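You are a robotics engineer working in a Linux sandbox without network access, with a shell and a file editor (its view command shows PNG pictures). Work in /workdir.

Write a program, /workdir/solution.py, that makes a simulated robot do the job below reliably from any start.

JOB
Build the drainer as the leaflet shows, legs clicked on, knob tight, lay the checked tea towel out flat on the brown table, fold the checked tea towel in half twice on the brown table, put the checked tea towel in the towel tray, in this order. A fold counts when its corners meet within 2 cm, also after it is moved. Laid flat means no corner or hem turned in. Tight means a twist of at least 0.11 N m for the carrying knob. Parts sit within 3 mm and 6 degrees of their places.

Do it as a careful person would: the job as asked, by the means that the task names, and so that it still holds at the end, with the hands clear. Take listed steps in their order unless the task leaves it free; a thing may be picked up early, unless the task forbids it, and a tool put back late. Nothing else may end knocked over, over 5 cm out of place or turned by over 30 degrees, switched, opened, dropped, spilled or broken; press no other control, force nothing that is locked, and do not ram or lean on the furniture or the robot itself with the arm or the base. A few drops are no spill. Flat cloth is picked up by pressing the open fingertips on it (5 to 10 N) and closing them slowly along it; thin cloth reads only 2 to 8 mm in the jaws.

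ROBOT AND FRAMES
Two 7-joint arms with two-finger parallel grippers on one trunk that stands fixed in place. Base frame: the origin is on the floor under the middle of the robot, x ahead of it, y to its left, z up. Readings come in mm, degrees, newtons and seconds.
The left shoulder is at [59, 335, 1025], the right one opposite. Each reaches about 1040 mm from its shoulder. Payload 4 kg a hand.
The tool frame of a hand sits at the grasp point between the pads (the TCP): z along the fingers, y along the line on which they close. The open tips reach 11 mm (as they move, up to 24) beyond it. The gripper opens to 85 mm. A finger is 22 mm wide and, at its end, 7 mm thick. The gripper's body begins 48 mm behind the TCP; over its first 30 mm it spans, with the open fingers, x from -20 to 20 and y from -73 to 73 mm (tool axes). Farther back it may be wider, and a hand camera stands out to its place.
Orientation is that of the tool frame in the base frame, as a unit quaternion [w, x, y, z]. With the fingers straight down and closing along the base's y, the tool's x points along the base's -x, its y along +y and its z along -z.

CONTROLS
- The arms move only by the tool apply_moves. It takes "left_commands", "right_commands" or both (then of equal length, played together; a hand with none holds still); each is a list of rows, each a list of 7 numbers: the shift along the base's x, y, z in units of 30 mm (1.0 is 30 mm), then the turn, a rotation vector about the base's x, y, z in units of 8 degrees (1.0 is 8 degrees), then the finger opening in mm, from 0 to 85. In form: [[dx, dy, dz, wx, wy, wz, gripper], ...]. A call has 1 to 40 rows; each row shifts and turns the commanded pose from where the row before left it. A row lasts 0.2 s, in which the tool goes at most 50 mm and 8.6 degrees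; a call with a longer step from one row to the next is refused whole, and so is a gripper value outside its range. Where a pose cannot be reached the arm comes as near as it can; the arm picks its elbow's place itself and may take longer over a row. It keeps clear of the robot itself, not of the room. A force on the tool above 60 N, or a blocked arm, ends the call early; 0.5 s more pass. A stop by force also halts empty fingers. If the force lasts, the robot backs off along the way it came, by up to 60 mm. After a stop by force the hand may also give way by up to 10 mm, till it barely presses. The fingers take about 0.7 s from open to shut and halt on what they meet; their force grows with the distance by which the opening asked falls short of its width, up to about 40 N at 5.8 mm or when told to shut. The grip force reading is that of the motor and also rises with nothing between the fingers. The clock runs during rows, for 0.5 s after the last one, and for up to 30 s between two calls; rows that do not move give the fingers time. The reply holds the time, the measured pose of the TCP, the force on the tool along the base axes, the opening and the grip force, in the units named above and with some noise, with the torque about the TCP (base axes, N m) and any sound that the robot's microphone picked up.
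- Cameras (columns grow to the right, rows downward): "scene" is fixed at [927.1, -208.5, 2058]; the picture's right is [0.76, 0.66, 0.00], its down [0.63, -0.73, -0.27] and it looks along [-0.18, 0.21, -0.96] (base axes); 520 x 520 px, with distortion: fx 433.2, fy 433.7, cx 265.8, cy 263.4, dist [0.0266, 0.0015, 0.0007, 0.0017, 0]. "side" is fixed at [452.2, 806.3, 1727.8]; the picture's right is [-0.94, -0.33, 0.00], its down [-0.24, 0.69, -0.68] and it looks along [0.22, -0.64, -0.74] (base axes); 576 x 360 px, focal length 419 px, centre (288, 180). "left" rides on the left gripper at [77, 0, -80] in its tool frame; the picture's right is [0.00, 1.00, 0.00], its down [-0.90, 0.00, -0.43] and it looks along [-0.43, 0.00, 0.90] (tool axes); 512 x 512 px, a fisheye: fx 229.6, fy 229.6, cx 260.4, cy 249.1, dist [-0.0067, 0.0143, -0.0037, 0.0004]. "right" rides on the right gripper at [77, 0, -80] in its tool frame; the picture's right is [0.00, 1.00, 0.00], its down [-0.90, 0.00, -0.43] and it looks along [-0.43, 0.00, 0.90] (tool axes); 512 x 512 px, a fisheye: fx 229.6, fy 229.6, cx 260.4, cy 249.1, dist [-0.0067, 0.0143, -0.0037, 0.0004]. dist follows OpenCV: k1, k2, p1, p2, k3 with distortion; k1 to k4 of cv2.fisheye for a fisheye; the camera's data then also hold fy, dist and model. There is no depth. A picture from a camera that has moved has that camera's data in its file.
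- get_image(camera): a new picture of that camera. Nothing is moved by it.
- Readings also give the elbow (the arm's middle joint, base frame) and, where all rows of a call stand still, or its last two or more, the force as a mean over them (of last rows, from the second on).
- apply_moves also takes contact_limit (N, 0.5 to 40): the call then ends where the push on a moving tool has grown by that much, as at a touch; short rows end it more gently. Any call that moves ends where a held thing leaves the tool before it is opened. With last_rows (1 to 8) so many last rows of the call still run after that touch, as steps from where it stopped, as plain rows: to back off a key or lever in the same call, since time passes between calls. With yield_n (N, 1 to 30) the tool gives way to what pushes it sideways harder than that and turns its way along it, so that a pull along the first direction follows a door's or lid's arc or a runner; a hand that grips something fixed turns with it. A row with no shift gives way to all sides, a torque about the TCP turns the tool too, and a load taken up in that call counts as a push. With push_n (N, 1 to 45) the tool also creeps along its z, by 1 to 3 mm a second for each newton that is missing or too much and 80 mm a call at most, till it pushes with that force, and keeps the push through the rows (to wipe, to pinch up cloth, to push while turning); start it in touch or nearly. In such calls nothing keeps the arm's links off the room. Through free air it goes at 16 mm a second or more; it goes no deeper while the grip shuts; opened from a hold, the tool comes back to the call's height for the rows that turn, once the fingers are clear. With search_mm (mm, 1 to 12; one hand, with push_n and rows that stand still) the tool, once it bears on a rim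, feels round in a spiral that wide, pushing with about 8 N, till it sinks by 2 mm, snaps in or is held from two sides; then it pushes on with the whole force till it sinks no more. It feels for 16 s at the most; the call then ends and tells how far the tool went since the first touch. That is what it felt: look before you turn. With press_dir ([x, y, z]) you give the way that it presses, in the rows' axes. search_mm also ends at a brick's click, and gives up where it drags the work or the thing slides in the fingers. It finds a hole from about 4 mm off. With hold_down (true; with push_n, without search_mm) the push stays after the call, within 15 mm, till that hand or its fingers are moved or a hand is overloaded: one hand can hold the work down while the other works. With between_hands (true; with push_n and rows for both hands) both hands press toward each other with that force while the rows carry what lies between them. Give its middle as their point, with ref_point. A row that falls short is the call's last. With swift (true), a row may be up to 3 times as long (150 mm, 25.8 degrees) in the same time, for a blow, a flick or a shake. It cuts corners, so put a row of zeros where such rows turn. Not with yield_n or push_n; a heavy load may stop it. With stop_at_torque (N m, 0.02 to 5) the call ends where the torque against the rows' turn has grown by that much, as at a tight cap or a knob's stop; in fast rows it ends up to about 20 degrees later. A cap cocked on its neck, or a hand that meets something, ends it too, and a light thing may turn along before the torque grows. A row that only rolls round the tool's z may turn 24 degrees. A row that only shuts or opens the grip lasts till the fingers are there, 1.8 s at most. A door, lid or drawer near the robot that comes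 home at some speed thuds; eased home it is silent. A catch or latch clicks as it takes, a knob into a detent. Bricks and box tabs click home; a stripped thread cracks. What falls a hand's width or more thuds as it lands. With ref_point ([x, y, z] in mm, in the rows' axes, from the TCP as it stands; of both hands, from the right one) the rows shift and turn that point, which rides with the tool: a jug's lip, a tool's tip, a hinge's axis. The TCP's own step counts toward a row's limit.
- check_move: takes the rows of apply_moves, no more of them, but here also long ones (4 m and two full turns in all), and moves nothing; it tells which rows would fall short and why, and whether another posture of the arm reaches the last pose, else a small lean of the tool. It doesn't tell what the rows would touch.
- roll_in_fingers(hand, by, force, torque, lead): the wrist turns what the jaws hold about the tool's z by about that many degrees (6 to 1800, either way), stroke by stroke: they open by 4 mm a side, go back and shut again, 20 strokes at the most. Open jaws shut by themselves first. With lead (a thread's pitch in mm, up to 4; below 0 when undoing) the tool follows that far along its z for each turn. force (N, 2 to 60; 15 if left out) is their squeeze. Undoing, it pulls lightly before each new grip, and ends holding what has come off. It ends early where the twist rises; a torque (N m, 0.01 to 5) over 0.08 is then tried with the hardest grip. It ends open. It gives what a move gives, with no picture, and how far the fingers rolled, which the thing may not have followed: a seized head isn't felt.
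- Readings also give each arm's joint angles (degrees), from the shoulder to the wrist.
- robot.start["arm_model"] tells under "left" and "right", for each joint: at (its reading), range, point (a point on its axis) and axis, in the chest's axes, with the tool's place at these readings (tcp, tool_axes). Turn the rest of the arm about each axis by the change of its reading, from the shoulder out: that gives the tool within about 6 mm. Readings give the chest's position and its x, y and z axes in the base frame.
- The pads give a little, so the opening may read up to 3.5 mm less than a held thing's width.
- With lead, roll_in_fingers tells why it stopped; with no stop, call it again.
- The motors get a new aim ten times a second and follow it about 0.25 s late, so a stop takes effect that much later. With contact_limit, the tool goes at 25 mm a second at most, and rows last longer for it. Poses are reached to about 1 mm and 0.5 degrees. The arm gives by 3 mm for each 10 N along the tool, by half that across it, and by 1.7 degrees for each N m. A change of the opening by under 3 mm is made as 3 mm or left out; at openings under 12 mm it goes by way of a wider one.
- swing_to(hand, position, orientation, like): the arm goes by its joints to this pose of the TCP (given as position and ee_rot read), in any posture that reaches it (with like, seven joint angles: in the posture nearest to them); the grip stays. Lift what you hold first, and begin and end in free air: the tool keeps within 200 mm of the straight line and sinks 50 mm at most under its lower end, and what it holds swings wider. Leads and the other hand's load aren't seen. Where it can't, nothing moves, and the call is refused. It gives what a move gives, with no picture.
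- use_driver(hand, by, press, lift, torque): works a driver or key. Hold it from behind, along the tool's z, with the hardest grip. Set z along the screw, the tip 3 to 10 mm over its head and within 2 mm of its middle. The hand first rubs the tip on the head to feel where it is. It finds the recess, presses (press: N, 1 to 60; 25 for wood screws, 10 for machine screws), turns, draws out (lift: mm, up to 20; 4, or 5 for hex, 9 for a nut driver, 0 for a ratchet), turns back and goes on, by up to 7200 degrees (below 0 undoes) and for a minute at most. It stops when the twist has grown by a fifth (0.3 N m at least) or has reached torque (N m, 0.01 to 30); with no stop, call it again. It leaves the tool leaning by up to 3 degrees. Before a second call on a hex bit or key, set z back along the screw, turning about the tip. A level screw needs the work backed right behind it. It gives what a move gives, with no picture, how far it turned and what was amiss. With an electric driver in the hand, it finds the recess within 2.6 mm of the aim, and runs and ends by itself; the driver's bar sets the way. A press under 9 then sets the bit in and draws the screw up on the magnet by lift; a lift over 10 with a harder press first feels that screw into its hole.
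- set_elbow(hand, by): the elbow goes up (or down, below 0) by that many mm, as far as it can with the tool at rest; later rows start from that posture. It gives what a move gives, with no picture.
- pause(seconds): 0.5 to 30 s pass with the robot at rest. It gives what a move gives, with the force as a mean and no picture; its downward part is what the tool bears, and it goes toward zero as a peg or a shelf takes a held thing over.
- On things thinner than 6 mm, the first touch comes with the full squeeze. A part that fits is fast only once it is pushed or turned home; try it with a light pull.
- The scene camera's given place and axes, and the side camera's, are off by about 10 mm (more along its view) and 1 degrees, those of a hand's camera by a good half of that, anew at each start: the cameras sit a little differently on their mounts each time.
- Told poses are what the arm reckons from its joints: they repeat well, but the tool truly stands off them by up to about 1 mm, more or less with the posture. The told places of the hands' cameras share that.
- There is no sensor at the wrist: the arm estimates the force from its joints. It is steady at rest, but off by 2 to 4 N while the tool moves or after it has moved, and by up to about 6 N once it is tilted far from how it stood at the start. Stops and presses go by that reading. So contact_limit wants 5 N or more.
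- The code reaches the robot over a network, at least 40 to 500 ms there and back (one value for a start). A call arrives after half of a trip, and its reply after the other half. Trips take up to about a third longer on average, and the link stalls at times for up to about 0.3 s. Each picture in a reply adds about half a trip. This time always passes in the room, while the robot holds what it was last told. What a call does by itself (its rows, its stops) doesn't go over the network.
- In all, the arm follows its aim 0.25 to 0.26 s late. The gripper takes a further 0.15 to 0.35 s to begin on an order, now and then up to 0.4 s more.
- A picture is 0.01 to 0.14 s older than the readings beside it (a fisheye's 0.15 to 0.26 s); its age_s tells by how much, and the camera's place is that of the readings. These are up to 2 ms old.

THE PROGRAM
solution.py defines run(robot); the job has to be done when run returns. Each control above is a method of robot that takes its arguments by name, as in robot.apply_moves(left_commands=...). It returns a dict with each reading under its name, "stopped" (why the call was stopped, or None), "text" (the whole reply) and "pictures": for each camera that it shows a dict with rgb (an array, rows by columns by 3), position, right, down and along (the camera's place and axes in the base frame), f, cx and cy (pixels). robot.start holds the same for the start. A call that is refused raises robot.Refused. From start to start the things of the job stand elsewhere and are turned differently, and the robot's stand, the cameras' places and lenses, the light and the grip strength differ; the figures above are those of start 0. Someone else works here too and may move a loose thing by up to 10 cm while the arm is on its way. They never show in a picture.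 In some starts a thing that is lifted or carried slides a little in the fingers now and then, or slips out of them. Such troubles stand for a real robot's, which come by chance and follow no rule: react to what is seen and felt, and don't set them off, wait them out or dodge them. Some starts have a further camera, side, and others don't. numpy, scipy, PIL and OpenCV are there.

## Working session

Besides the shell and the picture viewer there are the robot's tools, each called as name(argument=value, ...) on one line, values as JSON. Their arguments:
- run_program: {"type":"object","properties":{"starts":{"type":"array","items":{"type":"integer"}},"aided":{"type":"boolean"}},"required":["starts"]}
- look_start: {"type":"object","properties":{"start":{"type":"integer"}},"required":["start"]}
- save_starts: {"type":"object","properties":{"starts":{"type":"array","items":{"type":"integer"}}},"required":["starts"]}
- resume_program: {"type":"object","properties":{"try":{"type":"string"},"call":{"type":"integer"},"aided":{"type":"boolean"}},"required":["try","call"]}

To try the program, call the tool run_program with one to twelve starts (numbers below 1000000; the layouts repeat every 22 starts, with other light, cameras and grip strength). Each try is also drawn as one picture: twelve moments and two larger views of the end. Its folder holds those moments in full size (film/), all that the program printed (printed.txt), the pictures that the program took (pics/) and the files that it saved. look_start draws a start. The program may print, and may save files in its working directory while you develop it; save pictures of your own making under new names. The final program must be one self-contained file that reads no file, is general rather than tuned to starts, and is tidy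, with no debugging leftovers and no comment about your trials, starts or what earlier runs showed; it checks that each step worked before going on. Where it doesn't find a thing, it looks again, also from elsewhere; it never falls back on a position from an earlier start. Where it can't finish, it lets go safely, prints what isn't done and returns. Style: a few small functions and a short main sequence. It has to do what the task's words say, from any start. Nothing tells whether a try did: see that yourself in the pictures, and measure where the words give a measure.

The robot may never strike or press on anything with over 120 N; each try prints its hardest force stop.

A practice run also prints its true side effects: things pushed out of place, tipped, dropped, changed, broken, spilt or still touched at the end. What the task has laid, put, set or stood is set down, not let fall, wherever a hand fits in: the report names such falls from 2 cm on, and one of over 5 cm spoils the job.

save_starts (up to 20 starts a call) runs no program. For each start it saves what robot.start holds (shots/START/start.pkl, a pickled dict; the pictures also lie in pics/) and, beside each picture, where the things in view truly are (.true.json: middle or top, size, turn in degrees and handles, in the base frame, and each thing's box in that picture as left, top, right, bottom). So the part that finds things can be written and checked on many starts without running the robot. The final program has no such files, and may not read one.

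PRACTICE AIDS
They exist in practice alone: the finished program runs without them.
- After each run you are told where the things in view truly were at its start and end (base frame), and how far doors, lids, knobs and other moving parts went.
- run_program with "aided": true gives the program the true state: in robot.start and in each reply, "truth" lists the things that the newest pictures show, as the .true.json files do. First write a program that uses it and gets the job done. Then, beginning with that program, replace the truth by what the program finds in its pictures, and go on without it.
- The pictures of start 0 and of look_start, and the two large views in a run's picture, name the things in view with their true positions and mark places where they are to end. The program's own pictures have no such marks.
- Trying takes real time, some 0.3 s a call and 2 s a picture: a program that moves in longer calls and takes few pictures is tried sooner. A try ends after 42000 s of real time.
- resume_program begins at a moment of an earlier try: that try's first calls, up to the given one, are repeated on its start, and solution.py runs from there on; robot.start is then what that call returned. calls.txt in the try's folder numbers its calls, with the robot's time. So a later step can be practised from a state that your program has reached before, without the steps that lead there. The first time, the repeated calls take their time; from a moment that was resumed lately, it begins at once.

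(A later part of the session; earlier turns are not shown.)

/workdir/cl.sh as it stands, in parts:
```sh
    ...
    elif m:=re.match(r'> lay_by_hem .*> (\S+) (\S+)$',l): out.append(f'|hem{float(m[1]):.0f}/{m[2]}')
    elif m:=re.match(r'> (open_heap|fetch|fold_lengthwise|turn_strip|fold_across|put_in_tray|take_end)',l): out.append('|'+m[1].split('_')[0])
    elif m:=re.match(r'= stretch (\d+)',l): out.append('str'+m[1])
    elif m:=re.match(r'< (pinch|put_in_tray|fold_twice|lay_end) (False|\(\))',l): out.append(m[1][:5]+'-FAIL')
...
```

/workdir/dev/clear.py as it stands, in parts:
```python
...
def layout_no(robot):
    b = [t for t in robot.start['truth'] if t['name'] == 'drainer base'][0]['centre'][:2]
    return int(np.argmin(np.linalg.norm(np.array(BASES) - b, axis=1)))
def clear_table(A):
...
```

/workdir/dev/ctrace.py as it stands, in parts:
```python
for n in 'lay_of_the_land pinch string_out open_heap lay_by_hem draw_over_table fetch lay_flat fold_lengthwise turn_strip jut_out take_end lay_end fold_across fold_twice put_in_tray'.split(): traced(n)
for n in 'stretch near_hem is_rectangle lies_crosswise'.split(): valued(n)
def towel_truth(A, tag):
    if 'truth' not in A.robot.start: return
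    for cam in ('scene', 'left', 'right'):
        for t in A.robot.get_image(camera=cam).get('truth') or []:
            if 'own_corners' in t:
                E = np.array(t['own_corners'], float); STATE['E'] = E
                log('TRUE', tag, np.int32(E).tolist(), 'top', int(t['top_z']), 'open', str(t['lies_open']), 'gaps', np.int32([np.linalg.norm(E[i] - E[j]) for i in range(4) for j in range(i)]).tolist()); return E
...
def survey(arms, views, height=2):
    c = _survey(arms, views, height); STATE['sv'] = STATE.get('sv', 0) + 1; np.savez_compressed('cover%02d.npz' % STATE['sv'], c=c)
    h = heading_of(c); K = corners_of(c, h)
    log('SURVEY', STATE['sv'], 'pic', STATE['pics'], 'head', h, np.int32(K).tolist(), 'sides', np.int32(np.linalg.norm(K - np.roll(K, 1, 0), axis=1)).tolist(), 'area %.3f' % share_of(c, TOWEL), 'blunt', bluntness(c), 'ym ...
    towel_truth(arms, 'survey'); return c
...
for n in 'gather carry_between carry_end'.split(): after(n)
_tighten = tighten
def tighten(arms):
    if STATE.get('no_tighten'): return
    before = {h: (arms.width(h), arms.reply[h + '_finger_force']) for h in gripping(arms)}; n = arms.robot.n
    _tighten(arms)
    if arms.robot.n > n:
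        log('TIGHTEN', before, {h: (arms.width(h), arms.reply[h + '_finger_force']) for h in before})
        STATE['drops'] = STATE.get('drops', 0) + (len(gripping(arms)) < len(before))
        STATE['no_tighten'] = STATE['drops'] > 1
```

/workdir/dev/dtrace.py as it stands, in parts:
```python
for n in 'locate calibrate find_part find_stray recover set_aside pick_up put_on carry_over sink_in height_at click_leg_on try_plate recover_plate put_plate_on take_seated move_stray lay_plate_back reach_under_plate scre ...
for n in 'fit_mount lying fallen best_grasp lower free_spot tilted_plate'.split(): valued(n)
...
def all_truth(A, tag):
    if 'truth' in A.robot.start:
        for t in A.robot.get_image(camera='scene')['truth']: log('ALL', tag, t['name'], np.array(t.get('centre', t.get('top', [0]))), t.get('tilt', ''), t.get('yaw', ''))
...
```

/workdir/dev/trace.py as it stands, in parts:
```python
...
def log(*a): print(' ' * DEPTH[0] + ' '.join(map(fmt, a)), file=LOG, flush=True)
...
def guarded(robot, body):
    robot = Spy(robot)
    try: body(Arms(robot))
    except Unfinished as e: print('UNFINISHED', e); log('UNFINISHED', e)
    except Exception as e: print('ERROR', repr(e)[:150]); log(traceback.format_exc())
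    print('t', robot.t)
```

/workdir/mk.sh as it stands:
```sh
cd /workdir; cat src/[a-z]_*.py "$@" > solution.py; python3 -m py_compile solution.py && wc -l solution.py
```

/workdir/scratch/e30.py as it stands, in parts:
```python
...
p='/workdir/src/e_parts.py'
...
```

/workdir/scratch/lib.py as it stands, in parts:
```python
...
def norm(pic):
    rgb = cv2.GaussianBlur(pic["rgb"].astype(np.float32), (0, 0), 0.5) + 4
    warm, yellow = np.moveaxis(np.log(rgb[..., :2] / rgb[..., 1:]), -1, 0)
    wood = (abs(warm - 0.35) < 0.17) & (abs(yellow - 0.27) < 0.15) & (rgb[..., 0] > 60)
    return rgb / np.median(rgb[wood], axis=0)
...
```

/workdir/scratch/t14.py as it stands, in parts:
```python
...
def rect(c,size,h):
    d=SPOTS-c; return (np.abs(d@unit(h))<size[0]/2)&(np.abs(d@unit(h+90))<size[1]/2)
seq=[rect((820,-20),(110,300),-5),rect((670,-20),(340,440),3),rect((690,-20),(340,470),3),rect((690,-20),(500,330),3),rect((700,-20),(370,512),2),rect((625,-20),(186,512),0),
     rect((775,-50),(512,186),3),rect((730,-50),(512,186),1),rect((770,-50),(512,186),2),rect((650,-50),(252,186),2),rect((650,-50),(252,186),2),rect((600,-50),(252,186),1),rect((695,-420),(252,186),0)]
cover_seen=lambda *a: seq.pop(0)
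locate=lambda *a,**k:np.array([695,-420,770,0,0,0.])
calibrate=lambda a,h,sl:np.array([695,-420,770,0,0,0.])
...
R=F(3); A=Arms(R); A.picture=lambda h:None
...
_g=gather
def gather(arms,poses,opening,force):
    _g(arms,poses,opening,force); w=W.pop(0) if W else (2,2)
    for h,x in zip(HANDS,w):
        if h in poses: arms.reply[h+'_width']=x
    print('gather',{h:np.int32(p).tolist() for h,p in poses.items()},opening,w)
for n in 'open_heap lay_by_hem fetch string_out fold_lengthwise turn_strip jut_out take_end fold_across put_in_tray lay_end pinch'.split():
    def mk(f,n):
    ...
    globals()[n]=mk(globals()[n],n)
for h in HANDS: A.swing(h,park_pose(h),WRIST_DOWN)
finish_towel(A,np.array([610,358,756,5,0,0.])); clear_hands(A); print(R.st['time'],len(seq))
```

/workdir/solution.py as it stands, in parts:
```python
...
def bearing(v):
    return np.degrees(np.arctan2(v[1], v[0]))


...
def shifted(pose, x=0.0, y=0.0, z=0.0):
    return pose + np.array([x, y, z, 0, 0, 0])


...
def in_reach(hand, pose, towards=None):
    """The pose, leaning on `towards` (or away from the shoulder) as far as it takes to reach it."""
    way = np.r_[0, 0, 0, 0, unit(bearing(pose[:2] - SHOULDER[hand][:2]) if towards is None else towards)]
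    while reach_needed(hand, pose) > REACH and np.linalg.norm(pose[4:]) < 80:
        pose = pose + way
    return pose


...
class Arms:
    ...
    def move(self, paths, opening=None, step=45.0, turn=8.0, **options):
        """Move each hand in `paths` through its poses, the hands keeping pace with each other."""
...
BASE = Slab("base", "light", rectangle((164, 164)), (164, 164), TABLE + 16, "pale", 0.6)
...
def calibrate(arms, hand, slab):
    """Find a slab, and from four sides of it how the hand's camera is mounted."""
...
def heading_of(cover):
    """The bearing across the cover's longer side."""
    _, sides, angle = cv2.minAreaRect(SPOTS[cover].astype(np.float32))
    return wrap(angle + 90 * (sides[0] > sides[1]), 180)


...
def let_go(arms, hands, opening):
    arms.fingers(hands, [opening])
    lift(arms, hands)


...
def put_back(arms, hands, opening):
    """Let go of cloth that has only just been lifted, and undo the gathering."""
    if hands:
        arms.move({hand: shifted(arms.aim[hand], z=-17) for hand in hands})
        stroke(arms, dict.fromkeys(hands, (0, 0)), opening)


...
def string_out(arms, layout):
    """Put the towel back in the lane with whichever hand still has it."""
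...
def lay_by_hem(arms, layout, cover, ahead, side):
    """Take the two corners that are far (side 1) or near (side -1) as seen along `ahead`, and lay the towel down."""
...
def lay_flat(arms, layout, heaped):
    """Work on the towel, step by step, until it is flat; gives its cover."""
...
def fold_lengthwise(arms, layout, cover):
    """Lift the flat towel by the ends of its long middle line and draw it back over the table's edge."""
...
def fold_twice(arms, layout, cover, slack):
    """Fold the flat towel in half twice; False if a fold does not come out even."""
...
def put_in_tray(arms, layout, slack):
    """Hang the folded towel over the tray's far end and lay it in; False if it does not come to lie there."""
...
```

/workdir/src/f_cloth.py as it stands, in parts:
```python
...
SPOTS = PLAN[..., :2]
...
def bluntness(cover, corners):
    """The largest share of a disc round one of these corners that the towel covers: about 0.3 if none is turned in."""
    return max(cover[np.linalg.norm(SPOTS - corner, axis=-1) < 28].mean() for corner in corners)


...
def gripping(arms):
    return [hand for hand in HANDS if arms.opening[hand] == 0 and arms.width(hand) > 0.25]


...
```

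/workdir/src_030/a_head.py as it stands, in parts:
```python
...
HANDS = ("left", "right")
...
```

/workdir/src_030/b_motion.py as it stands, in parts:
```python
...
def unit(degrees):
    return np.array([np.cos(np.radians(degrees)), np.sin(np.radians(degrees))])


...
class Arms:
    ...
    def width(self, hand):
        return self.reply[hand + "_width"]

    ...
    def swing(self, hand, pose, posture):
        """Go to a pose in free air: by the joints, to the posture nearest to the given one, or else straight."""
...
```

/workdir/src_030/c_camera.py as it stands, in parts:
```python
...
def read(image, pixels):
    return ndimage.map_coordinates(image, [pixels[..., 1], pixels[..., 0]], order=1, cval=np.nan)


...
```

```bash
cd /workdir; sed -n 1,330p src/e_parts.py
```

```text
# ---------------------------------------------------------------- looking

def look(arms, hand, xy, z=OVER_KNOB, heading=None):
    """A picture from straight above a spot, taken with the fingertips at height z."""
    heading = bearing(xy - SHOULDER[hand][:2]) if heading is None else heading
    pose = pose_of(hand, xy - 77 * unit(heading), z, heading)
    if not arms.move({hand: pose}):
        arms.move({hand: raised(arms.aim[hand], OVER_KNOB + 60)})
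        arms.swing(hand, in_reach(hand, raised(pose, OVER_KNOB + 60)), WRIST_DOWN)
        arms.move({hand: pose})
    return arms.picture(hand)


def locate(arms, hand, slab, last=None, z=OVER_KNOB, heading=-30.0):
    """The place of a slab, seen from above it, rough until the camera is calibrated; the search begins where it was `last`."""
    views = [(np.array([x, y * SIDE[hand]], float), z + 70)
             for x, y in ((640, 330), (780, 330), (640, 130), (780, 130), (680, 480), (560, 300), (680, -60))]
    if last is not None:
        views = [(last[:2], z), (last[:2], z + 90), *views]
    for xy, height in views:
        pic = look(arms, hand, xy, height, heading)
        place = lying(pic, slab)
        if place is not None and np.linalg.norm(place[:2] - pic["position"][:2]) > 40:
            pic = look(arms, hand, place[:2], z, heading)
            place = lying(pic, slab)
        if place is not None and np.linalg.norm(place[:2] - pic["position"][:2]) < 70:
            if not arms.mount[hand].any():
                return place
            place, share = fit(pic, slab, place, [0, 1, 3], (12, 8, 4, 2))
            if share > 0.4:
                return place if last is None else np.r_[place[:3], last[3] + wrap(place[3] - last[3], 90), 0, 0]
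    raise Unfinished(f"the {slab.name} is not to be found")


def calibrate(arms, hand, slab):
    """Find a slab, and from four sides of it how the hand's camera is mounted."""
    for _ in range(3):
        place = locate(arms, hand, slab, heading=-135.0 * SIDE[hand])
        pics = [look(arms, hand, place[:2] + ahead * unit(heading * SIDE[hand]), TABLE + z, heading * SIDE[hand])
                for heading, ahead, z in ((-135, -55, 130), (-45, 55, 240), (135, -55, 240), (45, -55, 130))]
        mount, place, share = fit_mount(pics, slab, place)
        if share > 0.5:
            arms.mount[hand] += mount
            return place
    raise Unfinished(f"the {hand} camera's views of the {slab.name} disagree")


def beside(drainer, place, margin):
    return np.abs((place[..., :3] - drainer[:3]) @ stance(drainer))[..., :2].max(-1) > 82 + margin


class Drainer:
    """The drainer as far as it is built. A seat is a point of its plan with a height above the table."""

    def __init__(self, place):
        self.slab, self.place, self.floor, self.mounted = BASE, place, TABLE + 8, []

    def spot(self, seat):
        return np.r_[placed(self.place, seat)[:2], TABLE + seat[2]]

    def find(self, arms, z=OVER_KNOB + 20):
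        self.place = locate(arms, "left", self.slab, self.place, z, self.place[3] - 30)

    def ground(self, point):
        return TABLE if beside(self.place, point, 0) else self.floor

    def body(self):
        """The rim, the pegs and the floor as upright cylinders."""
        rim = [(78 * unit(side) + along * unit(side + 90), 4, self.slab.top) for side in range(0, 360, 90) for along in range(-78, 78, 8)]
        floor = [((x, y), 30, self.floor) for x in (-50, 0, 50) for y in (-50, 0, 50)]
        pegs = [(peg[:2], 7, TABLE + 28) for peg in PEGS]
        return [(*self.spot((*xy, 0))[:2], radius, top) for xy, radius, top in rim + floor + pegs]

    def look_past(self, arms, xy, z=OVER_KNOB + 20):
        """A picture from above a spot, with the mounted parts painted out."""
        pic = look(arms, "left", np.array(xy[:2], float), z)
        for part, seat in self.mounted:
            paint(pic[part.tint], pic, part, self.spot(seat), np.nan)
        return pic


def loose_parts(pic, drainer):
    return [(kind, place) for kind, place in standing(pic, TABLE) if beside(drainer.place, place, 2 + kind.radius / 2)]


def obstacles_round(part, place, seen, drainer):
    """The drainer and the parts seen, but for the one at `place`, as rows of x, y, radius and top."""
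    others = [(kind, p) for kind, p in seen if np.linalg.norm((axis_of(part, place) - p[:3])[:, :2], axis=1).min() > part.radius + 6]
    others += [(kind, drainer.spot(seat)) for kind, seat in drainer.mounted]
    return np.array([(*p[:2], kind.radius, p[2] + kind.height) for kind, p in others] + drainer.body())


def find_part(arms, part, drainer):
    """The place of a part that stands on the table, and the obstacles round it."""
    seen = []
    for view in ((620, 170), (620, -40), (730, 70), (550, 70), (620, -200), (780, 260), (640, 480), (780, 450)):
        found = loose_parts(drainer.look_past(arms, view), drainer)
        seen += found
        for rough in sorted((p for kind, p in found if kind is part), key=lambda p: -p[1]):
            close = loose_parts(drainer.look_past(arms, rough, OVER_KNOB), drainer)
            seen += close
            for place in (p for kind, p in close if kind is part and np.linalg.norm(p - rough) < 15):
                return place, obstacles_round(part, place, seen, drainer)
    raise Lost


def strays(pic, part, drainer, reach):
    """The places, near the camera, where a part seems to lie on its side or to stand on the drainer."""
    for z in (drainer.floor, TABLE) if part.profile else ():
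        place = fallen(pic, part, z, reach)
        if place is not None and drainer.ground(axis_of(part, place).mean(0)) == z:
            yield place
    for kind, place in standing(pic, drainer.floor):
        if kind is part and drainer.ground(place) > TABLE and np.linalg.norm(place[:2] - pic["position"][:2]) < reach:
            yield place


def find_stray(arms, part, drainer):
    """The place of a stray part and the obstacles round it, or None."""
    views = [(x, y) for k, y in enumerate(range(460, -200, -150)) for x in (570, 720)[::(-1) ** k]]
    for view in [drainer.place, *views]:
        for rough in strays(drainer.look_past(arms, view, OVER_KNOB + 50), part, drainer, 120):
            pic = drainer.look_past(arms, axis_of(part, rough).mean(0), OVER_KNOB + (rough[2] - TABLE) / 2)
            for place in strays(pic, part, drainer, 40):
                seen = loose_parts(pic, drainer) + loose_parts(drainer.look_past(arms, (620, 110)), drainer)
                return place, obstacles_round(part, place, seen, drainer)
    return None


# ---------------------------------------------------------------- choosing grasps

def opening_for(part):
    return part.width + 16


def carrying(pose, place, goal):
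    """The pose that brings a thing, held at `place` in `pose`, to `goal`."""
    turn = Rotation.from_matrix(stance(goal) @ stance(place).T)
    return posed(goal[:3] + turn.apply(pose[:3] - place[:3]), turn * turn_of(pose), 170)


def room(points, obstacles):
    """The least distance of points from upright cylinders."""
    apart = np.linalg.norm(points[:, None, :2] - obstacles[:, :2], axis=2) - obstacles[:, 2]
    return np.maximum(apart, points[:, None, 2] - obstacles[:, 3]).min(initial=100)


def hand_points(pose, opening):
    sections = [(0, 11, 8), (20, 11, 11), (38, 12, 14), (50, 18, 30), (62, 18, 46), (75, 20, 60), (100, 20, 60)]
    points = [(x, share * min(73, opening / 2 + out), -back) for back, thick, out in sections
              for x in (-thick, 0, thick) for share in (-1, -0.7, 0.7, 1)]
    points += [(x, y, -back) for x, back in ((-42, 104), (45, 102), (70, 92), (97, 100)) for y in (-20, 0, 20)]
    return pose[:3] + turn_of(pose).apply(np.concatenate([points, *(circle(48, -back) for back in range(135, 350, 35))]))


def comfortable(pose):
    """Whether the left arm reaches a pose clear of the partition, with its wrist neither straight nor wound up."""
    outward, reach = bearing(pose[:2] - SHOULDER["left"][:2]), reach_needed("left", pose)
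    ahead, aside = pose[4:] @ unit(outward), pose[4:] @ unit(outward + 90)
    bent = -20 < ahead < max(reach / 7 - 50, abs(aside))
    return 340 < reach < REACH and bent and -150 <= pose[3] - 180 - outward <= 145 and wrist_of(pose)[1] < max(380, pose[1] + 10)


def best_grasp(grasps, obstacles, ground):
    """Of the grasps (the part as it is held, a pose and a liking), the best liked that keeps clear of the obstacles."""
    def merit(grasp):
        part, pose, liking = grasp
        clear = room(hand_points(pose, opening_for(part)), obstacles[obstacles[:, 3] > ground])
        return min(12, clear) + 2 * min(0, clear - 3) + liking

    grasps = [grasp for grasp in grasps if comfortable(grasp[1])]
    if not grasps:
        raise Unfinished("a part is out of reach")
    return max(grasps, key=merit)[:2]


def standing_grasps(part, place, yaw=170):
    """The grasps of a standing part; upright ones with this yaw are liked best."""
    outward = bearing(place[:2] - SHOULDER["left"][:2])
    for heading in outward + np.arange(-145, 141, 10):
        for lean in (0, 8, -8, 15, -15, 22, 30, 40):
            slope = np.tan(np.radians(lean))
            ahead = slope * min(part.height - part.grip, 20) / 2 * unit(heading)
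            pose = np.r_[place[:2] + ahead, place[2] + max(part.grip, 1 + 11 * abs(slope)), heading + 180, lean * unit(heading)]
            if reach_needed("left", shifted(pose, z=110)) < REACH:
                yield part, pose, -4 * (lean != 0) - 0.1 * abs(lean) - 0.01 * abs(pose[3] - yaw)


def camera_height(pose):
    return pose[2] + turn_of(pose).apply([97, 0, -100])[2]


def can_stand(pose, place):
    """Whether the hand can lean far enough to stand up a part that it takes in this pose."""
    upright = carrying(pose, place, np.zeros(6))
    return np.hypot(*upright[4:]) < 80 and camera_height(upright) > 28


def slanted(part, place, lean, yaw, side=0):
    """The grasp of a lying part that turns into this lean and yaw when the part stands."""
    pose = carrying(np.r_[0, 0, part.grip + 8, yaw + side, lean * unit(side)], np.zeros(6), place)
    along = turn_of(pose).apply([0, 0, 1])
    spare = part.radius - 1.5 - 11 * abs(unit(lean)[0]) - (part.radius + 15) * abs(unit(side)[1])
    return shifted(pose, *along * min(12, spare / -along[2]))


def lying_grasps(part, place):
    """The grasps of a part on its side: across it, best slanting towards its foot, or by its two ends."""
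    for lean, yaw, side in product((45, 52, 60, 75, 90, 105, 120), (0, 180), (0, 10, -10, 22, -22)):
        pose = slanted(part, place, lean, yaw, side)
        if camera_height(pose) > place[2] + 15:
            yield part, pose, 7 * can_stand(pose, place) - abs(lean - 58) / 15 - abs(side) / 2 - np.random.rand()
    for turn, lean, aside in product((90, -90), (0, 12, -12, 25, -25), (0, 6, -6)) if part.height < 70 else ():
        heading, rising = wrap(place[3] + turn), unit(lean)[1]
        tip = axis_of(part, place).mean(0) + np.r_[(aside + part.radius * rising) * unit(heading), 11 * abs(rising) - part.radius - 5]
        yield part._replace(width=part.height), np.r_[tip, heading + 180, lean * unit(heading)], -3 - abs(aside) / 4 - np.random.rand()


def free_spot(part, pose, place, obstacles):
    """The pose that puts a part, taken at `place` in `pose`, on the table: upright, or else lying ready for a slanted grasp."""
    if can_stand(pose, place):
        goals = [(np.r_[0, 0, TABLE, yaw, 0, 0], []) for yaw in range(0, 360, 20)]
    else:
        sides = [on_side(part, np.zeros(2), TABLE, top) for top in range(0, 360, 20)]
        goals = [(goal, [slanted(part, goal, *hold)]) for goal in sides for hold in ((45, 0), (60, 180))]
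    spots = [spot for spot in grid((560, -40), (710, 250), 0, 14).reshape(-1, 3)
             if np.linalg.norm(spot[:2] - SHOULDER["left"][:2]) < 650]
    options = []
    for goal, later in goals:
        poses = [carrying(pose, place, goal), *later]
        hand, axis = np.concatenate([hand_points(p, opening_for(part)) for p in poses]), axis_of(part, goal)
        for spot in spots:
            clear = min(30, room(hand + spot, obstacles), room(axis + spot, obstacles) - part.radius)
            merit = clear - max(0, 630 - spot[0]) / 8 - abs(poses[0][3] - pose[3]) / 40 - np.linalg.norm(spot - place[:3]) / 30
            options.append((merit, [shifted(p, *spot) for p in poses]))
    return next(poses[0] for _, poses in sorted(options, key=lambda option: -option[0]) if all(map(comfortable, poses)))


# ---------------------------------------------------------------- handling parts

Load = namedtuple("Load", "part pose place obstacles")   # a part, how and where it was taken up, and what stood round it


def clear_of(obstacles, pose, points, shifts):
    """For each level shift of a pose, the lowest at which these points, moving with it, clear table and obstacles."""
    apart = np.linalg.norm((shifts[:, None] + points[:, :2])[:, :, None] - obstacles[:, :2], axis=-1) - obstacles[:, 2]
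    rises = np.where(apart < 14, obstacles[:, 3] + 18, TABLE + 10).max(2) - points[:, 2]
    return pose + np.c_[shifts, rises.max(1), np.zeros((len(shifts), 3))]


def cheapest_way(stations, dangers):
    """One pose of each station, from the middle one of the first to that of the last, with the least danger on the way."""
    lanes = np.arange(len(stations[0]))
    costs, ways = np.where(lanes == len(lanes) // 2, 0, np.inf), [[pose] for pose in stations[0]]
    for before, station, danger in zip(stations, stations[1:], dangers[1:]):
        totals = costs + np.linalg.norm(station[:, None, :3] - before[:, :3], axis=2) * danger[:, None]
        totals[np.abs(lanes[:, None] - lanes) > 2] = np.inf
        costs, ways = totals.min(1), [ways[k] + [pose] for k, pose in zip(totals.argmin(1), station)]
    return np.array(ways[len(lanes) // 2])


def carry(arms, load, goal):
    """Take the held part to just above a pose: low, round or over the obstacles, and in from the table's edge."""
    part, start, unsure = load.part, arms.aim["left"], 8 * load.place[4:].any()
    body = np.concatenate([circle(part.radius, z) for z in np.linspace(-unsure, part.height + unsure, 4)])
    body = turn_of(load.pose).inv().apply(placed(load.place, body) - load.pose[:3])
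    middle, count = np.r_[(start + goal)[:4] / 2, 0, 0], 5 + int(np.linalg.norm((goal - start)[:2]) / 30)
    shifts = np.outer(np.arange(-100, 101, 10), unit(bearing(goal - start) + 90))
    stations, dangers = [], []
    for pose in np.r_[np.linspace(start, middle, count), np.linspace(middle, goal, count)[1:]]:
        held = pose[:3] + turn_of(pose).apply(body)
        station = clear_of(load.obstacles, pose, np.r_[held, hand_points(pose, part.width)], shifts)
        drop = held[:, 2].min() + station[:, 2] - pose[2] - TABLE
        too_far = [reach_needed("left", p) > REACH or not min(545, pose[0]) <= p[0] <= max(715, pose[0]) for p in station]
        stations.append(station)
        dangers.append((drop + 10) * (1 + np.exp((580 - station[:, 0]) / 40)) + 1000 * np.array(too_far))
    way = cheapest_way(stations, dangers)
    way[0] = raised(way[0], start[2])
    rows_off = np.abs(np.subtract.outer(range(len(way)), range(len(way))))
    way[:, 2] = (way[:, 2] - 25 * np.maximum(0, rows_off - 1)).max(1)
    arms.move({"left": [shifted(start, z=9), *(in_reach("left", pose) for pose in way)]}, step=35)


def hover(arms, pose, z, opening=None):
    return arms.move({"left": in_reach("left", raised(pose, z))}, opening)


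def rise(arms, z):
    pose = shifted(arms.aim["left"], z=15)
    arms.move({"left": [pose, in_reach("left", raised(pose, z))]})


def lower(arms, goal, early):
    """Go over a pose and down to it, feeling for a touch from `early` mm above; gives the height that is left."""
    over = [in_reach("left", raised(goal, z)) for z in (arms.aim["left"][2], min(arms.aim["left"][2], goal[2] + 100))]
    arms.move({"left": [*over, shifted(goal, z=early)]})
    arms.move({"left": shifted(goal, z=-10)}, step=4, contact_limit=7)
    return arms.aim["left"][2] - goal[2]


def release(arms, opening, z=OVER_KNOB):
    arms.carried = None
    arms.fingers(["left"], [opening])
    rise(arms, z)


def clasp(arms, part, give=3.5):
    """Shut the fingers; True if they meet the part's width."""
    arms.fingers(["left"], [0])
    return abs(arms.width("left") - part.width + 0.5) <= give


def grasp(arms, part, give=3.5):
    """Take the part between the fingers; if it is not there, open them and rise."""
    if not clasp(arms, part, give):
        release(arms, opening_for(part))
        return False
    arms.carried = arms.width("left")
    return True


def set_aside(arms, load):
    goal = free_spot(*load)
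    carry(arms, load, goal)
    lower(arms, goal, 10 + 8 * load.place[4:].any())
    release(arms, opening_for(load.part))
```

```bash
cd /workdir; sed -n 330,614p src/e_parts.py
```

```text
def pick_up(arms, part, drainer, yaw):
    """End with a part in the upright left hand; gives that load."""
    place = np.zeros(6)
    for _ in range(6):
        before, (place, obstacles) = place, find_part(arms, part, drainer)
        pose = best_grasp(standing_grasps(part, place, yaw), obstacles, TABLE)[1]
        arms.move({"left": [raised(pose, OVER_CUPS + 20), raised(pose, TABLE + part.height + 30)]}, opening_for(part))
        pic = arms.picture("left")
        now = fit(pic, part, place, [0, 1], (4, 2))[0]
        still_there = np.linalg.norm(now - place) < 5 and contrast(pic, part, now[:3]) > 0.4 * part.contrast
        if not ((still_there or np.linalg.norm(before - place) < 2) and arms.move({"left": pose}, step=15)):
            rise(arms, OVER_KNOB)
        elif not grasp(arms, part):
            raise Lost
        elif pose[4:].any():
            set_aside(arms, Load(part, pose, place, obstacles))
        else:
            return Load(part, pose, place, obstacles)
    raise Lost


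def move_stray(arms, part, drainer, place, obstacles):
    """Take a stray part to a free spot; True if it stands there, and does not only lie ready to be stood up."""
    grasps = (lying_grasps if place[4:].any() else standing_grasps)(part, place)
    held, pose = best_grasp(grasps, obstacles, drainer.ground(axis_of(part, place).mean(0)))
    arms.lift_elbow("left")
    hover(arms, np.r_[pose[:4], 0, 0], OVER_KNOB + 30, opening_for(held))
    with suppress(Lost):
        if lower(arms, shifted(pose, z=9), 65) < 4 and grasp(arms, held, 6):
            set_aside(arms, Load(held, pose, place, obstacles))
            return can_stand(pose, place)
    release(arms, opening_for(held))
    return False


def recover(arms, part, drainer):
    """Stand a stray part of this kind on the table; False if none is found."""
    for attempt in range(6):
        found = find_stray(arms, part, drainer)
        if found is None:
            return attempt > 0
        stands = move_stray(arms, part, drainer, *found)
        hover(arms, np.r_[arms.aim["left"][:4], 0, 0], OVER_KNOB + 30)
        if stands:
            break
    return True


# ---------------------------------------------------------------- the drainer

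def bearable(arms, force):
    """The push, up to this force, that the fingers pass on without sliding along the part."""
    return float(np.clip(arms.reply["left_finger_force"], 8, force))


def sink_in(arms, goal, depth, force):
    """Lower the held part into a fit that is `depth` deep, feeling for the way in; True if it got there."""
    def short():
        return arms.aim["left"][2] - goal[2] > max(1.5, depth / 3.5) and not arms.heard("snap")

    lower(arms, goal, depth + 12)
    if short():
        arms.fingers(["left"], [0] * 4, push_n=8, press_dir=DOWN)
    if short():
        arms.fingers(["left"], [0] * 10, push_n=bearable(arms, force), search_mm=4, press_dir=DOWN)
    return not short()


def grip_at(part, drainer, seat):
    """The pose that holds a part on its seat, the camera towards the drainer's middle."""
    heading = bearing(-np.array(seat[:2])) if any(seat[:2]) else -45
    return np.r_[drainer.spot(seat) + [0, 0, part.grip], drainer.place[3] + heading + 180, 0, 0]


def carry_over(arms, load, drainer, seat):
    """Take the held part over its seat, a cup a little out from the knob, and see that the drainer is still there."""
    goal = grip_at(load.part, drainer, seat)
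    carry(arms, load, shifted(goal, *(goal - drainer.place)[:2] * 0.2 * (load.part is CUP)))
    now, share = fit(arms.picture("left"), drainer.slab, drainer.place, [0, 1, 3], (6, 3, 2))
    if share < 0.25 or np.linalg.norm(now - drainer.place) > 2:
        rise(arms, OVER_KNOB + load.part.grip)
        drainer.find(arms, OVER_KNOB + load.part.grip)


def take_seated(arms, part, drainer, seat):
    """Whether a part is on its seat already, by sight and by touch; if so the fingers are shut on it."""
    if contrast(arms.picture("left"), part, drainer.spot(seat)) < 0.8 * part.contrast:
        return False
    hover(arms, grip_at(part, drainer, seat), OVER_KNOB + 30, opening_for(part) - 6)
    if lower(arms, shifted(grip_at(part, drainer, seat), z=10), 60) < -5 and clasp(arms, part):
        return True
    raise Lost


def thread_has_caught(arms, drainer):
    """Whether the plate comes along when the held knob is lifted a little."""
    heights = []
    for z in (7, -7):
        arms.move({"left": shifted(arms.aim["left"], z=z)}, step=3)
        heights.append(fit(arms.picture("left"), drainer.slab, drainer.place, [0, 1, 2, 3], (12, 8, 4, 2))[0][2])
    return heights[0] > heights[1] + 3


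def put_on(arms, part, drainer, seat, depth, force=8):
    """Fetch a part and bring it down on its seat, unless it is there already; ends holding it."""
    lost, searches = False, 0
    for _ in range(10):
        arms.lift_elbow("left")
        drainer.find(arms)
        try:
            if take_seated(arms, part, drainer, seat):
                return
        except Lost:
            lost = True
            release(arms, opening_for(part) - 6, OVER_KNOB + 30)
        try:
            searches += lost and not recover(arms, part, drainer)
            load, lost, searches = pick_up(arms, part, drainer, grip_at(part, drainer, seat)[3]), False, 0
            carry_over(arms, load, drainer, seat)
            if sink_in(arms, grip_at(part, drainer, seat), depth, force):
                arms.carried = None
                return
            if part is KNOB and thread_has_caught(arms, drainer):
                release(arms, opening_for(part) - 6, OVER_KNOB + 30)
            else:
                rise(arms, OVER_CUPS + 20 + part.grip)
                set_aside(arms, load)
        except Lost:
            lost = True
            release(arms, opening_for(part), OVER_KNOB + 30)
        if searches == 2:
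            raise Missing(f"a {part.name} is not to be found")
    raise Unfinished(f"a {part.name} cannot be taken up" if lost else f"a {part.name} does not go into its place")


def height_at(arms, spot):
    """How far the top of what stands there is above a spot, by touch."""
    arms.fingers(["left"], [0])
    return lower(arms, np.r_[spot, arms.aim["left"][3], 0, 0], 14)


def click_leg_on(arms, drainer, peg):
    put_on(arms, LEG, drainer, peg, 12, 45)
    if not arms.heard("snap"):
        arms.fingers(["left"], [0] * 10, push_n=bearable(arms, 45))
    clicked, top = arms.heard("snap"), np.r_[arms.aim["left"][:2], TABLE + peg[2] + LEG.height]
    release(arms, opening_for(LEG), OVER_CUPS)
    if not clicked:
        height_at(arms, top)
        arms.fingers(["left"], [0] * 12, push_n=45)
        clicked = arms.heard("snap")
        rise(arms, OVER_CUPS)
        if not clicked and abs(height_at(arms, top)) > 1.5:
            raise Unfinished("a leg does not click on")
        rise(arms, OVER_CUPS)
    drainer.mounted.append((LEG, peg))


def boss_grasp(plate, lean, heading=0.0):
    """The grasp of the plate's boss that has this lean and heading when the plate lies level."""
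    pose = np.r_[lean / 16 * unit(heading), 0.6 + 11 * unit(lean)[1], heading + 180, lean * unit(heading)]
    return carrying(pose, np.zeros(6), plate * [1, 1, 1, 0, 1, 1])


def lay_plate_back(arms, plate, home):
    """Take the plate, however it is tilted, to `home` on the table; ends with the fingers shut."""
    for heading, lean, turn in product((0, 30, -30, 60, -60, 90, -90, 135, -135), (12, 20, 30, 42), (0, 90, -90, 180)):
        pose = boss_grasp(plate, lean, heading)
        goal = carrying(pose, plate, home + [0, 0, 0, turn, 0, 0])
        if comfortable(pose) and comfortable(goal):
            hover(arms, pose, OVER_KNOB + 30, 44)
            lower(arms, shifted(pose, z=9), 30)
            if grasp(arms, BOSS):
                rise(arms, arms.aim["left"][2] + 110)
                arms.move({"left": in_reach("left", raised(goal, arms.aim["left"][2]))})
                lower(arms, goal, 20)
            return


def recover_plate(arms, drainer, home):
    """If the plate rests on or against the legs, lay it back on the table."""
    x, (low, high) = drainer.place[0], sorted([drainer.place[1], home[1]])
    for _ in range(3):
        pics = [look(arms, "left", np.array([x + ahead, (low + high) / 2]), OVER_KNOB + 50, 0.0) for ahead in (40, 150)]
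        plate = tilted_plate(pics, [x - 60, low - 90, TABLE + 6, -45, -45, -45], [870, high + 90, TABLE + 90, 45, 45, 45])
        if plate is None or (plate[2] < TABLE + 22 and np.hypot(*plate[4:]) < 3):
            return
        with suppress(Lost):
            lay_plate_back(arms, plate, home)
        release(arms, 38)


def try_plate(arms, plate, seat):
    """Take the plate by its boss and set it on the legs' pins; if it does not go on, put it back."""
    plate = np.r_[plate[:3], seat[3] + wrap(plate[3] - seat[3], 90), 0, 0]
    pose = boss_grasp(plate, 18)
    arms.move({"left": [raised(pose, OVER_CUPS + 20), shifted(pose, z=60)]}, 42)
    now, share = fit(arms.picture("left"), PLATE, plate, [0, 1, 3], (4, 2))
    if not (share > 0.3 and np.linalg.norm(now - plate) < 4 and arms.move({"left": pose}, step=15) and grasp(arms, BOSS)):
        return False
    over = shifted(seat, z=45)
    rise(arms, OVER_CUPS + 10)
    arms.move({"left": carrying(pose, plate, over)})
    for twist in (0, 0.6, -0.6):
        held, share = fit(arms.picture("left"), PLATE, over, [0, 1, 2, 3], (12, 6, 3, 2))
        before = arms.aim["left"].copy()
        if share > 0.25 and sink_in(arms, carrying(before, held, seat + [0, 0, 0, twist, 0, 0]), 10, 10):
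            return True
        arms.move({"left": [raised(arms.aim["left"], before[2]), before]})
    lower(arms, pose, 12)
    return False


def put_plate_on(arms, drainer, home):
    for _ in range(6):
        drainer.find(arms, OVER_KNOB)
        seat, seated = raised(drainer.place, SEATED_PLATE.top), False
        with suppress(Lost):
            seated = try_plate(arms, locate(arms, "left", PLATE, home, heading=0.0), seat)
        release(arms, 38)
        if seated:
            drainer.slab, drainer.place, drainer.floor = SEATED_PLATE, seat, seat[2]
            return drainer.mounted.append((BOSS, (0, 0, 72)))
        recover_plate(arms, drainer, home)
    raise Unfinished("the plate does not go on the legs")


def reach_under_plate(arms, drainer, home):
    """Take ring and plate off again, and get out what has fallen through the plate."""
    drainer.mounted = [(part, seat) for part, seat in drainer.mounted if part is not RING]
    recover(arms, RING, drainer)
    recover_plate(arms, drainer, home)
    drainer.slab, drainer.floor, drainer.place[2] = BASE, TABLE + 8, BASE.top
    drainer.mounted = [(part, seat) for part, seat in drainer.mounted if part is LEG]
    for part in (RING, KNOB):
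        recover(arms, part, drainer)


def screw_knob_on(arms, drainer):
    put_on(arms, KNOB, drainer, (0, 0, 100), 3)
    top = np.r_[arms.aim["left"][:2], TABLE + 92 + KNOB.height]
    arms.fingers(["left"], [0] * 3, push_n=5)
    for _ in range(6):
        arms.take_afresh(arms.robot.roll_in_fingers(hand="left", by=1440, force=20, torque=0.18, lead=1.25))
        arms.opening["left"] = arms.width("left")
        if "torque" in (arms.reply["stopped"] or ""):
            break
    else:
        raise Unfinished("the knob does not get tight")
    rise(arms, OVER_KNOB + 10)
    if abs(height_at(arms, top)) > 2.5:
        raise Unfinished("the knob is not screwed down")
    rise(arms, OVER_KNOB + 10)
    drainer.mounted.append((KNOB, (0, 0, 92)))


def lay_in(arms, part, drainer, seat, depth):
    put_on(arms, part, drainer, seat, depth)
    release(arms, opening_for(part) - 6)
    drainer.mounted.append((part, seat))


def fix_plate(arms, drainer):
    """Put plate, ring and knob on; if one of the last two goes missing, begin anew."""
    home = locate(arms, "left", PLATE, heading=0.0)
    for _ in range(2):
        put_plate_on(arms, drainer, home)
        try:
            lay_in(arms, RING, drainer, (0, 0, 78), 14)
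            return screw_knob_on(arms, drainer)
        except Missing:
            reach_under_plate(arms, drainer, home)
    raise Unfinished("the ring or the knob is not to be found")


def build_drainer(arms):
    """Legs, plate, ring, knob and cups, in the leaflet's order; gives the drainer's place."""
    drainer = Drainer(calibrate(arms, "left", BASE))
    for peg in PEGS:
        click_leg_on(arms, drainer, peg)
    fix_plate(arms, drainer)
    for hole in HOLES:
        lay_in(arms, CUP, drainer, hole, 70)
    return drainer.place
```

```bash
cd /workdir; python3 - <<'P'
import re
s=open('dev/ctrace.py').read()
s=s.replace("draw_over_table fetch lay_flat","draw_over_table iron put_back fetch lay_flat")
s=s.replace("'stretch near_hem is_rectangle lies_crosswise'","'stretch near_hem is_rectangle next_step is_flat is_far_hem_flat'")
s=s.replace("'blunt', bluntness(c),","'blunt', '/'.join('%.0f' % (1000 * bluntness(c, [k])) for k in K),")
i=s.index('_tighten = tighten')
s=s[:i]+'''_tighten = tighten
def tighten(arms, *a, **k):
    before = {h: (arms.width(h), arms.reply[h + '_finger_force']) for h in gripping(arms)}; n = arms.robot.n
    _tighten(arms, *a, **k)
    if arms.robot.n > n: log('TIGHTEN', before, {h: (arms.width(h), arms.reply[h + '_finger_force']) for h in before})
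_off_middle = off_middle
def off_middle(arms, hand, inward):
    r = _off_middle(arms, hand, inward); true = -1
    if 'E' in STATE:
        d = np.sort(np.linalg.norm(STATE['E'][:, :2] - arms.aim[hand][:2], axis=1)); true = d[1] - d[0]
    log('OFFMID', hand, r, float(true), 'pic', STATE['pics'])
    return true if STATE.get('trust') and true >= 0 and (true > 13) != (r > 13) else r
'''
open('dev/ctrace.py','w').write(s)
s=open('dev/dtrace.py').read()
s=s.replace("take_seated move_stray","take_seated thread_has_caught move_stray")
open('dev/dtrace.py','w').write(s)
s=open('cl.sh').read()
s=s.replace("(open_heap|fetch|","(open_heap|iron|put_back|fetch|")
s=s.replace("    elif m:=re.match(r'= stretch","    elif m:=re.match(r'OFFMID (\\w)\\w+ (\\d+)\\S* (-?\\d+)',l): out.append(f'off{m[1]}{m[2]}/{m[3]}')\n    elif m:=re.match(r'= stretch")
s=s.replace("out.append('|'+m[1].split('_')[0])","out.append('|'+m[1].replace('put_back','back').split('_')[0])")
open('cl.sh','w').write(s)
s=open('scratch/t14.py').read()
s=s.replace("def gather(arms,poses,opening,force):\n    _g(arms,poses,opening,force);","def gather(arms,poses,opening):\n    _g(arms,poses,opening);")
s=s.replace("rect((700,-20),(370,512),2),rect((625","rect((700,-20),(370,512),2)&(SPOTS@unit(45)<760),rect((700,-20),(370,512),2)&(SPOTS@unit(45)<760),rect((690,-20),(340,470),3),rect((700,-20),(370,512),2),rect((625")
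s=s.replace("cover_seen=lambda *a: seq.pop(0)","cover_seen=lambda *a: seq.pop(0)\noff_middle=lambda *a:0")
s=s.replace("open_heap lay_by_hem fetch","open_heap lay_by_hem iron next_step fetch")
open('scratch/t14.py','w').write(s)
P
cat scratch/s0.py; python3 scratch/t14.py 2>&1 | cut -c1-260; python3 scratch/t11.py 2>&1 | cut -c1-200 | tail -32
```

```text
import glob,re,sys
sys.path.insert(0,'/workdir/dev'); import cam
for _f in sorted(glob.glob('/workdir/src/[a-z]_*.py')): exec(open(_f).read())
def pv(pics,z=742,s=1.5,lo=(440,-340),hi=(1000,320)):
    G=grid(lo,hi,z,s)[::-1,::-1]
    out=[]
    for p in pics:
        m=project(p,G).astype(np.float32); out.append(cv2.remap(p['rgb'],m[...,0],m[...,1],cv2.INTER_CUBIC))
    return np.where((G[...,1]>-20)[...,None],out[0],out[-1])
gather {'left': [791, 107, 743, 159, 18, -6]} 32 (2, 2)
pinch True
gather {'right': [774, -16, 742, -140, 10, 8]} 36 (2, 2)
pinch True
open_heap None
string_out None
next_step far
gather {'left': [818, 176, 742, 183, 11, 0], 'right': [838, -200, 742, -176, 14, 0]} 32 (2, 5)
gather {'right': [833, -195, 742, -176, 14, 0]} 40 (2, 0.1)
gather {'right': [829, -191, 742, -176, 14, 0]} 48 (2, 2)
pinch True
lay_by_hem None
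string_out None
next_step near
gather {'left': [531, 176, 742, 183, 11, 0], 'right': [551, -231, 742, -176, 11, 0]} 32 (5, 5)
gather {'left': [535, 171, 742, 183, 11, 0], 'right': [555, -226, 742, -176, 11, 0]} 40 (0.1, 2)
gather {'left': [539, 167, 742, 183, 11, 0]} 48 (0.1, 2)
pinch False
lay_by_hem None
string_out None
next_step side
gather {'left': [894, 122, 746, 134, 24, -25], 'right': [514, 114, 742, -267, 0, 11]} 32 (2, 2)
pinch True
lay_by_hem None
string_out None
next_step far
gather {'left': [830, 210, 742, 182, 12, 0], 'right': [880, -238, 743, -177, 20, 0]} 32 (2, 2)
pinch True
lay_by_hem None
string_out None
next_step near
gather {'left': [529, 198, 742, 182, 11, 0], 'right': [543, -249, 742, -177, 11, 0]} 32 (2, 2)
pinch True
lay_by_hem None
string_out None
next_step far
gather {'left': [838, 192, 742, 183, 14, 0], 'right': [858, -216, 743, -176, 17, 0]} 32 (2, 2)
pinch True
lay_by_hem None
string_out None
gather {'left': [691, 222, 740, 92, 0, 0], 'right': [708, -262, 740, -87, 0, 0]} 36 (2, 2)
pinch True
string_out None
fold_lengthwise None
turn_strip None
jut_out [475.0268092  -55.7081956    1.14579255]
take_end (array([494.       , -55.7081956,   0.       ]), array([18.9731908 ,  0.        , -1.14579255]))
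lay_end True
fold_across True
jut_out [475.02712666 -53.70667951   1.14579424]
take_end (array([494.        , -53.70667951,   0.        ]), array([18.97287334,  0.        , -1.14579424]))
#190 l [797,-339,1043] q[25,78,-63,33,79,5,60] e[436,163,1113] r [794,-508,1043] q[-39,66,-6,42,104,-82,6] e[353,-580,1194] {'left fast': 32}
lay_end True
put_in_tray True
463.1999999999998 0
put_on ['leg'] None [563 496 782 126   0   0]
take_seated ['leg'] False [560 467 935 141   0   0]
put_on ['leg'] None [544 362 782 216   0   0]
put_plate_on [] None [621 419 914 177  17   0]
take_seated ['ring'] False [560 467 935 141   0   0]
put_on ['ring'] None [620 419 809 126   0   0]
take_seated ['knob'] False [560 467 935 141   0   0]
take_seated ['knob'] False [560 467 935 142   0   0]
recover ['knob'] False [560 467 935 142   0   0]
take_seated ['knob'] False [560 467 935 142   0   0]
recover ['knob'] False [560 467 935 142   0   0]
recover ['ring'] True [629 226 945 173   0   0]
#119 l [616,419,968] q[-2,29,12,83,-10,55,18] e[268,345,1390] {'left fast': 26}
lay_plate_back [] None [815 400 738 182  11   0]
recover_plate [] None [693 409 964 179   0   0]
recover ['ring'] False [693 409 964 179   0   0]
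recover ['knob'] True [682 217 945 240   0   0]
reach_under_plate [] None [682 217 945 240   0   0]
put_plate_on [] None [621 419 915 178  17   0]
take_seated ['ring'] False [560 467 935 141   0   0]
put_on ['ring'] None [620 419 809 126   0   0]
take_seated ['knob'] False [560 467 935 141   0   0]
put_on ['knob'] None [620 419 877 126   0   0]
take_seated ['cup'] True [659 448 826  37   0   0]
put_on ['cup'] None [659 448 826  37   0   0]
take_seated ['cup'] False [560 467 935 142   0   0]
put_on ['cup'] None [649 381 816 307   0   0]
take_seated ['cup'] False [560 467 935 141   0   0]
put_on ['cup'] None [592 458 816 127   0   0]
take_seated ['cup'] False [560 467 935 142   0   0]
put_on ['cup'] None [582 391 816 217   0   0]
[621. 420. 818.  -8.   0.   0.] 499.8000000000001 9.213226758000001
```

```bash
cd /workdir; sed -i 's/<760/<769/g' scratch/t14.py; sed -i 's/rect((700,-20),(370,512),2)&(SPOTS@unit(45)<769),rect((690,-20),(340,470),3)/rect((700,-20),(370,512),2)\&(SPOTS@unit(45)<769),rect((700,-20),(370,512),2)\&(SPOTS@unit(45)<769),rect((690,-20),(340,470),3)/' scratch/t14.py; cat > /tmp/x.py <<'P'
s=open('/workdir/scratch/t14.py').read()
s=s.replace("for h in HANDS: A.swing(h,park","""_iron=iron
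def iron(a,c):
    R.verbose=True; _iron(a,c); R.verbose=False
for h in HANDS: A.swing(h,park""")
open('/workdir/scratch/t14.py','w').write(s)
P
python3 /tmp/x.py; python3 scratch/t14.py 2>&1 | cut -c1-260 | sed -n 20,50p
```

```text
string_out None
next_step side
gather {'left': [894, 122, 746, 134, 24, -25], 'right': [514, 114, 742, -267, 0, 11]} 32 (2, 2)
pinch True
lay_by_hem None
string_out None
next_step far
gather {'left': [842, 210, 742, 182, 14, 0], 'right': [880, -238, 743, -177, 20, 0]} 32 (2, 2)
pinch True
lay_by_hem None
string_out None
next_step iron
#113 l [831,187,791] q[4,67,-5,42,-8,51,36] e[448,307,1184] r [841,-219,791] q[0,67,-2,44,-19,49,50] e[448,-329,1185] 
#114 l [831,187,769] q[3,69,-5,42,-8,49,37] e[452,308,1173] r [841,-219,769] q[0,69,-2,44,-19,47,51] e[453,-330,1174] 
#115 l [831,187,769] q[3,69,-5,42,-8,49,37] e[452,308,1173] r [841,-219,769] q[0,69,-2,44,-19,47,51] e[453,-330,1174] 
#116 l [859,216,758] q[1,75,-5,30,-8,56,38] e[467,321,1129] r [871,-245,758] q[0,76,-1,29,-19,55,51] e[468,-342,1124] 
#117 l [859,216,828] q[2,71,-5,26,-7,63,37] e[458,320,1159] r [871,-245,828] q[0,71,0,26,-18,62,48] e[459,-340,1155] 
iron None
string_out None
next_step side
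gather {'left': [822, 214, 745, 109, 9, -27], 'right': [538, 190, 742, -267, 0, 11]} 32 (2, 2)
pinch True
lay_by_hem None
string_out None
next_step far
gather {'left': [838, 192, 742, 183, 14, 0], 'right': [858, -216, 743, -176, 17, 0]} 32 (2, 2)
pinch True
lay_by_hem None
string_out None
gather {'left': [691, 222, 740, 92, 0, 0], 'right': [708, -262, 740, -87, 0, 0]} 36 (2, 2)
pinch True
```

```bash
cd /workdir; cat > dev/exp15.py <<'P'
_run, _pinch, _land = run, pinch, lay_of_the_land
def pinch(arms, poses, middle, opening):
    f = STATE.pop('force', None)
    inside = lambda d: {h: in_reach(h, shifted(p, *d[h] * unit(bearing(middle - p[:2]))), bearing(p[4:])) for h, p in poses.items()}
    if f in ('P', 'R'):
        gather(arms, poses, opening)
        if f == 'R': put_back(arms, poses, opening)
        else: arms.move({h: shifted(arms.aim[h], z=-17) for h in poses}); let_go(arms, poses, opening)
        poses = inside(dict(left=6, right=6)); opening += 8
    if f == 'F': poses = inside(dict(left=40, right=0))
    if f == 'G': poses = inside(dict(left=0, right=28))
    if f == 'O': poses = {h: shifted(p, x=12 * (h == 'left') - 5 * (h == 'right')) for h, p in poses.items()}
    return _pinch(arms, poses, middle, opening)
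def lay_of_the_land(arms, drainer):
    STATE['cap'] = arms.robot.t + STATE['span']; return _land(arms, drainer)
def run(robot):
    k = layout_no(robot); STATE['trust'] = True
    def full(arms):
        STATE['cap'] = 1300; STATE['span'] = 640; _run(arms.robot); log('DONE'); towel_truth(arms, 'done'); all_truth(arms, 'done')
    def begin(arms):
        STATE['span'] = 800
        clear_table(arms)
        return lay_of_the_land(arms, calibrate(arms, 'left', BASE))
    def finish(arms, layout, cover):
        r = fold_twice(arms, layout, cover, 15) and put_in_tray(arms, layout, 15); print('folded', r, arms.robot.t); log('DONE', r)
    def forced(arms):
        layout = begin(arms)
        cover = lay_flat(arms, layout, True); print('flat', arms.robot.t)
        for f in {10: 'OPR', 12: 'FRP', 13: 'OGR', 14: 'RPF', 15: 'PGR', 17: 'ROF', 18: 'GPR', 19: 'RFP'}[k]:
            log('FORCED', f); STATE['force'] = f
            if f == 'O': fold_lengthwise(arms, layout, cover)
            else: lay_by_hem(arms, layout, cover, heading_of(cover), 1); string_out(arms, layout)
            cover = lay_flat(arms, layout, False); print(f, 'flat', arms.robot.t)
        finish(arms, layout, cover)
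    def refold(arms):
        layout = begin(arms)
        for n in range(3):
            cover = lay_flat(arms, layout, n == 0); print('flat', arms.robot.t)
            finish(arms, layout, cover)
    guarded(robot, full if k in (11, 16) else refold if k in (2, 3) else forced)
P
sh mk.sh dev/trace.py dev/dtrace.py dev/ctrace.py dev/clear.py dev/exp15.py; python3 - <<'P'
import os; os.chdir('/tmp')
src=open('/workdir/solution.py').read(); g={}; exec(src,g); print('ok')
P
python3 -m pyflakes solution.py 2>&1 | head; for s in 1001 1006 222 223 230 232 233 234 235 237 238 239; do echo -n "$((s%22)) "; done; cp -r src src_031
```

```text
1894 solution.py
ok
python3.13: No module named pyflakes
11 16 2 3 10 12 13 14 15 17 18 19 
```

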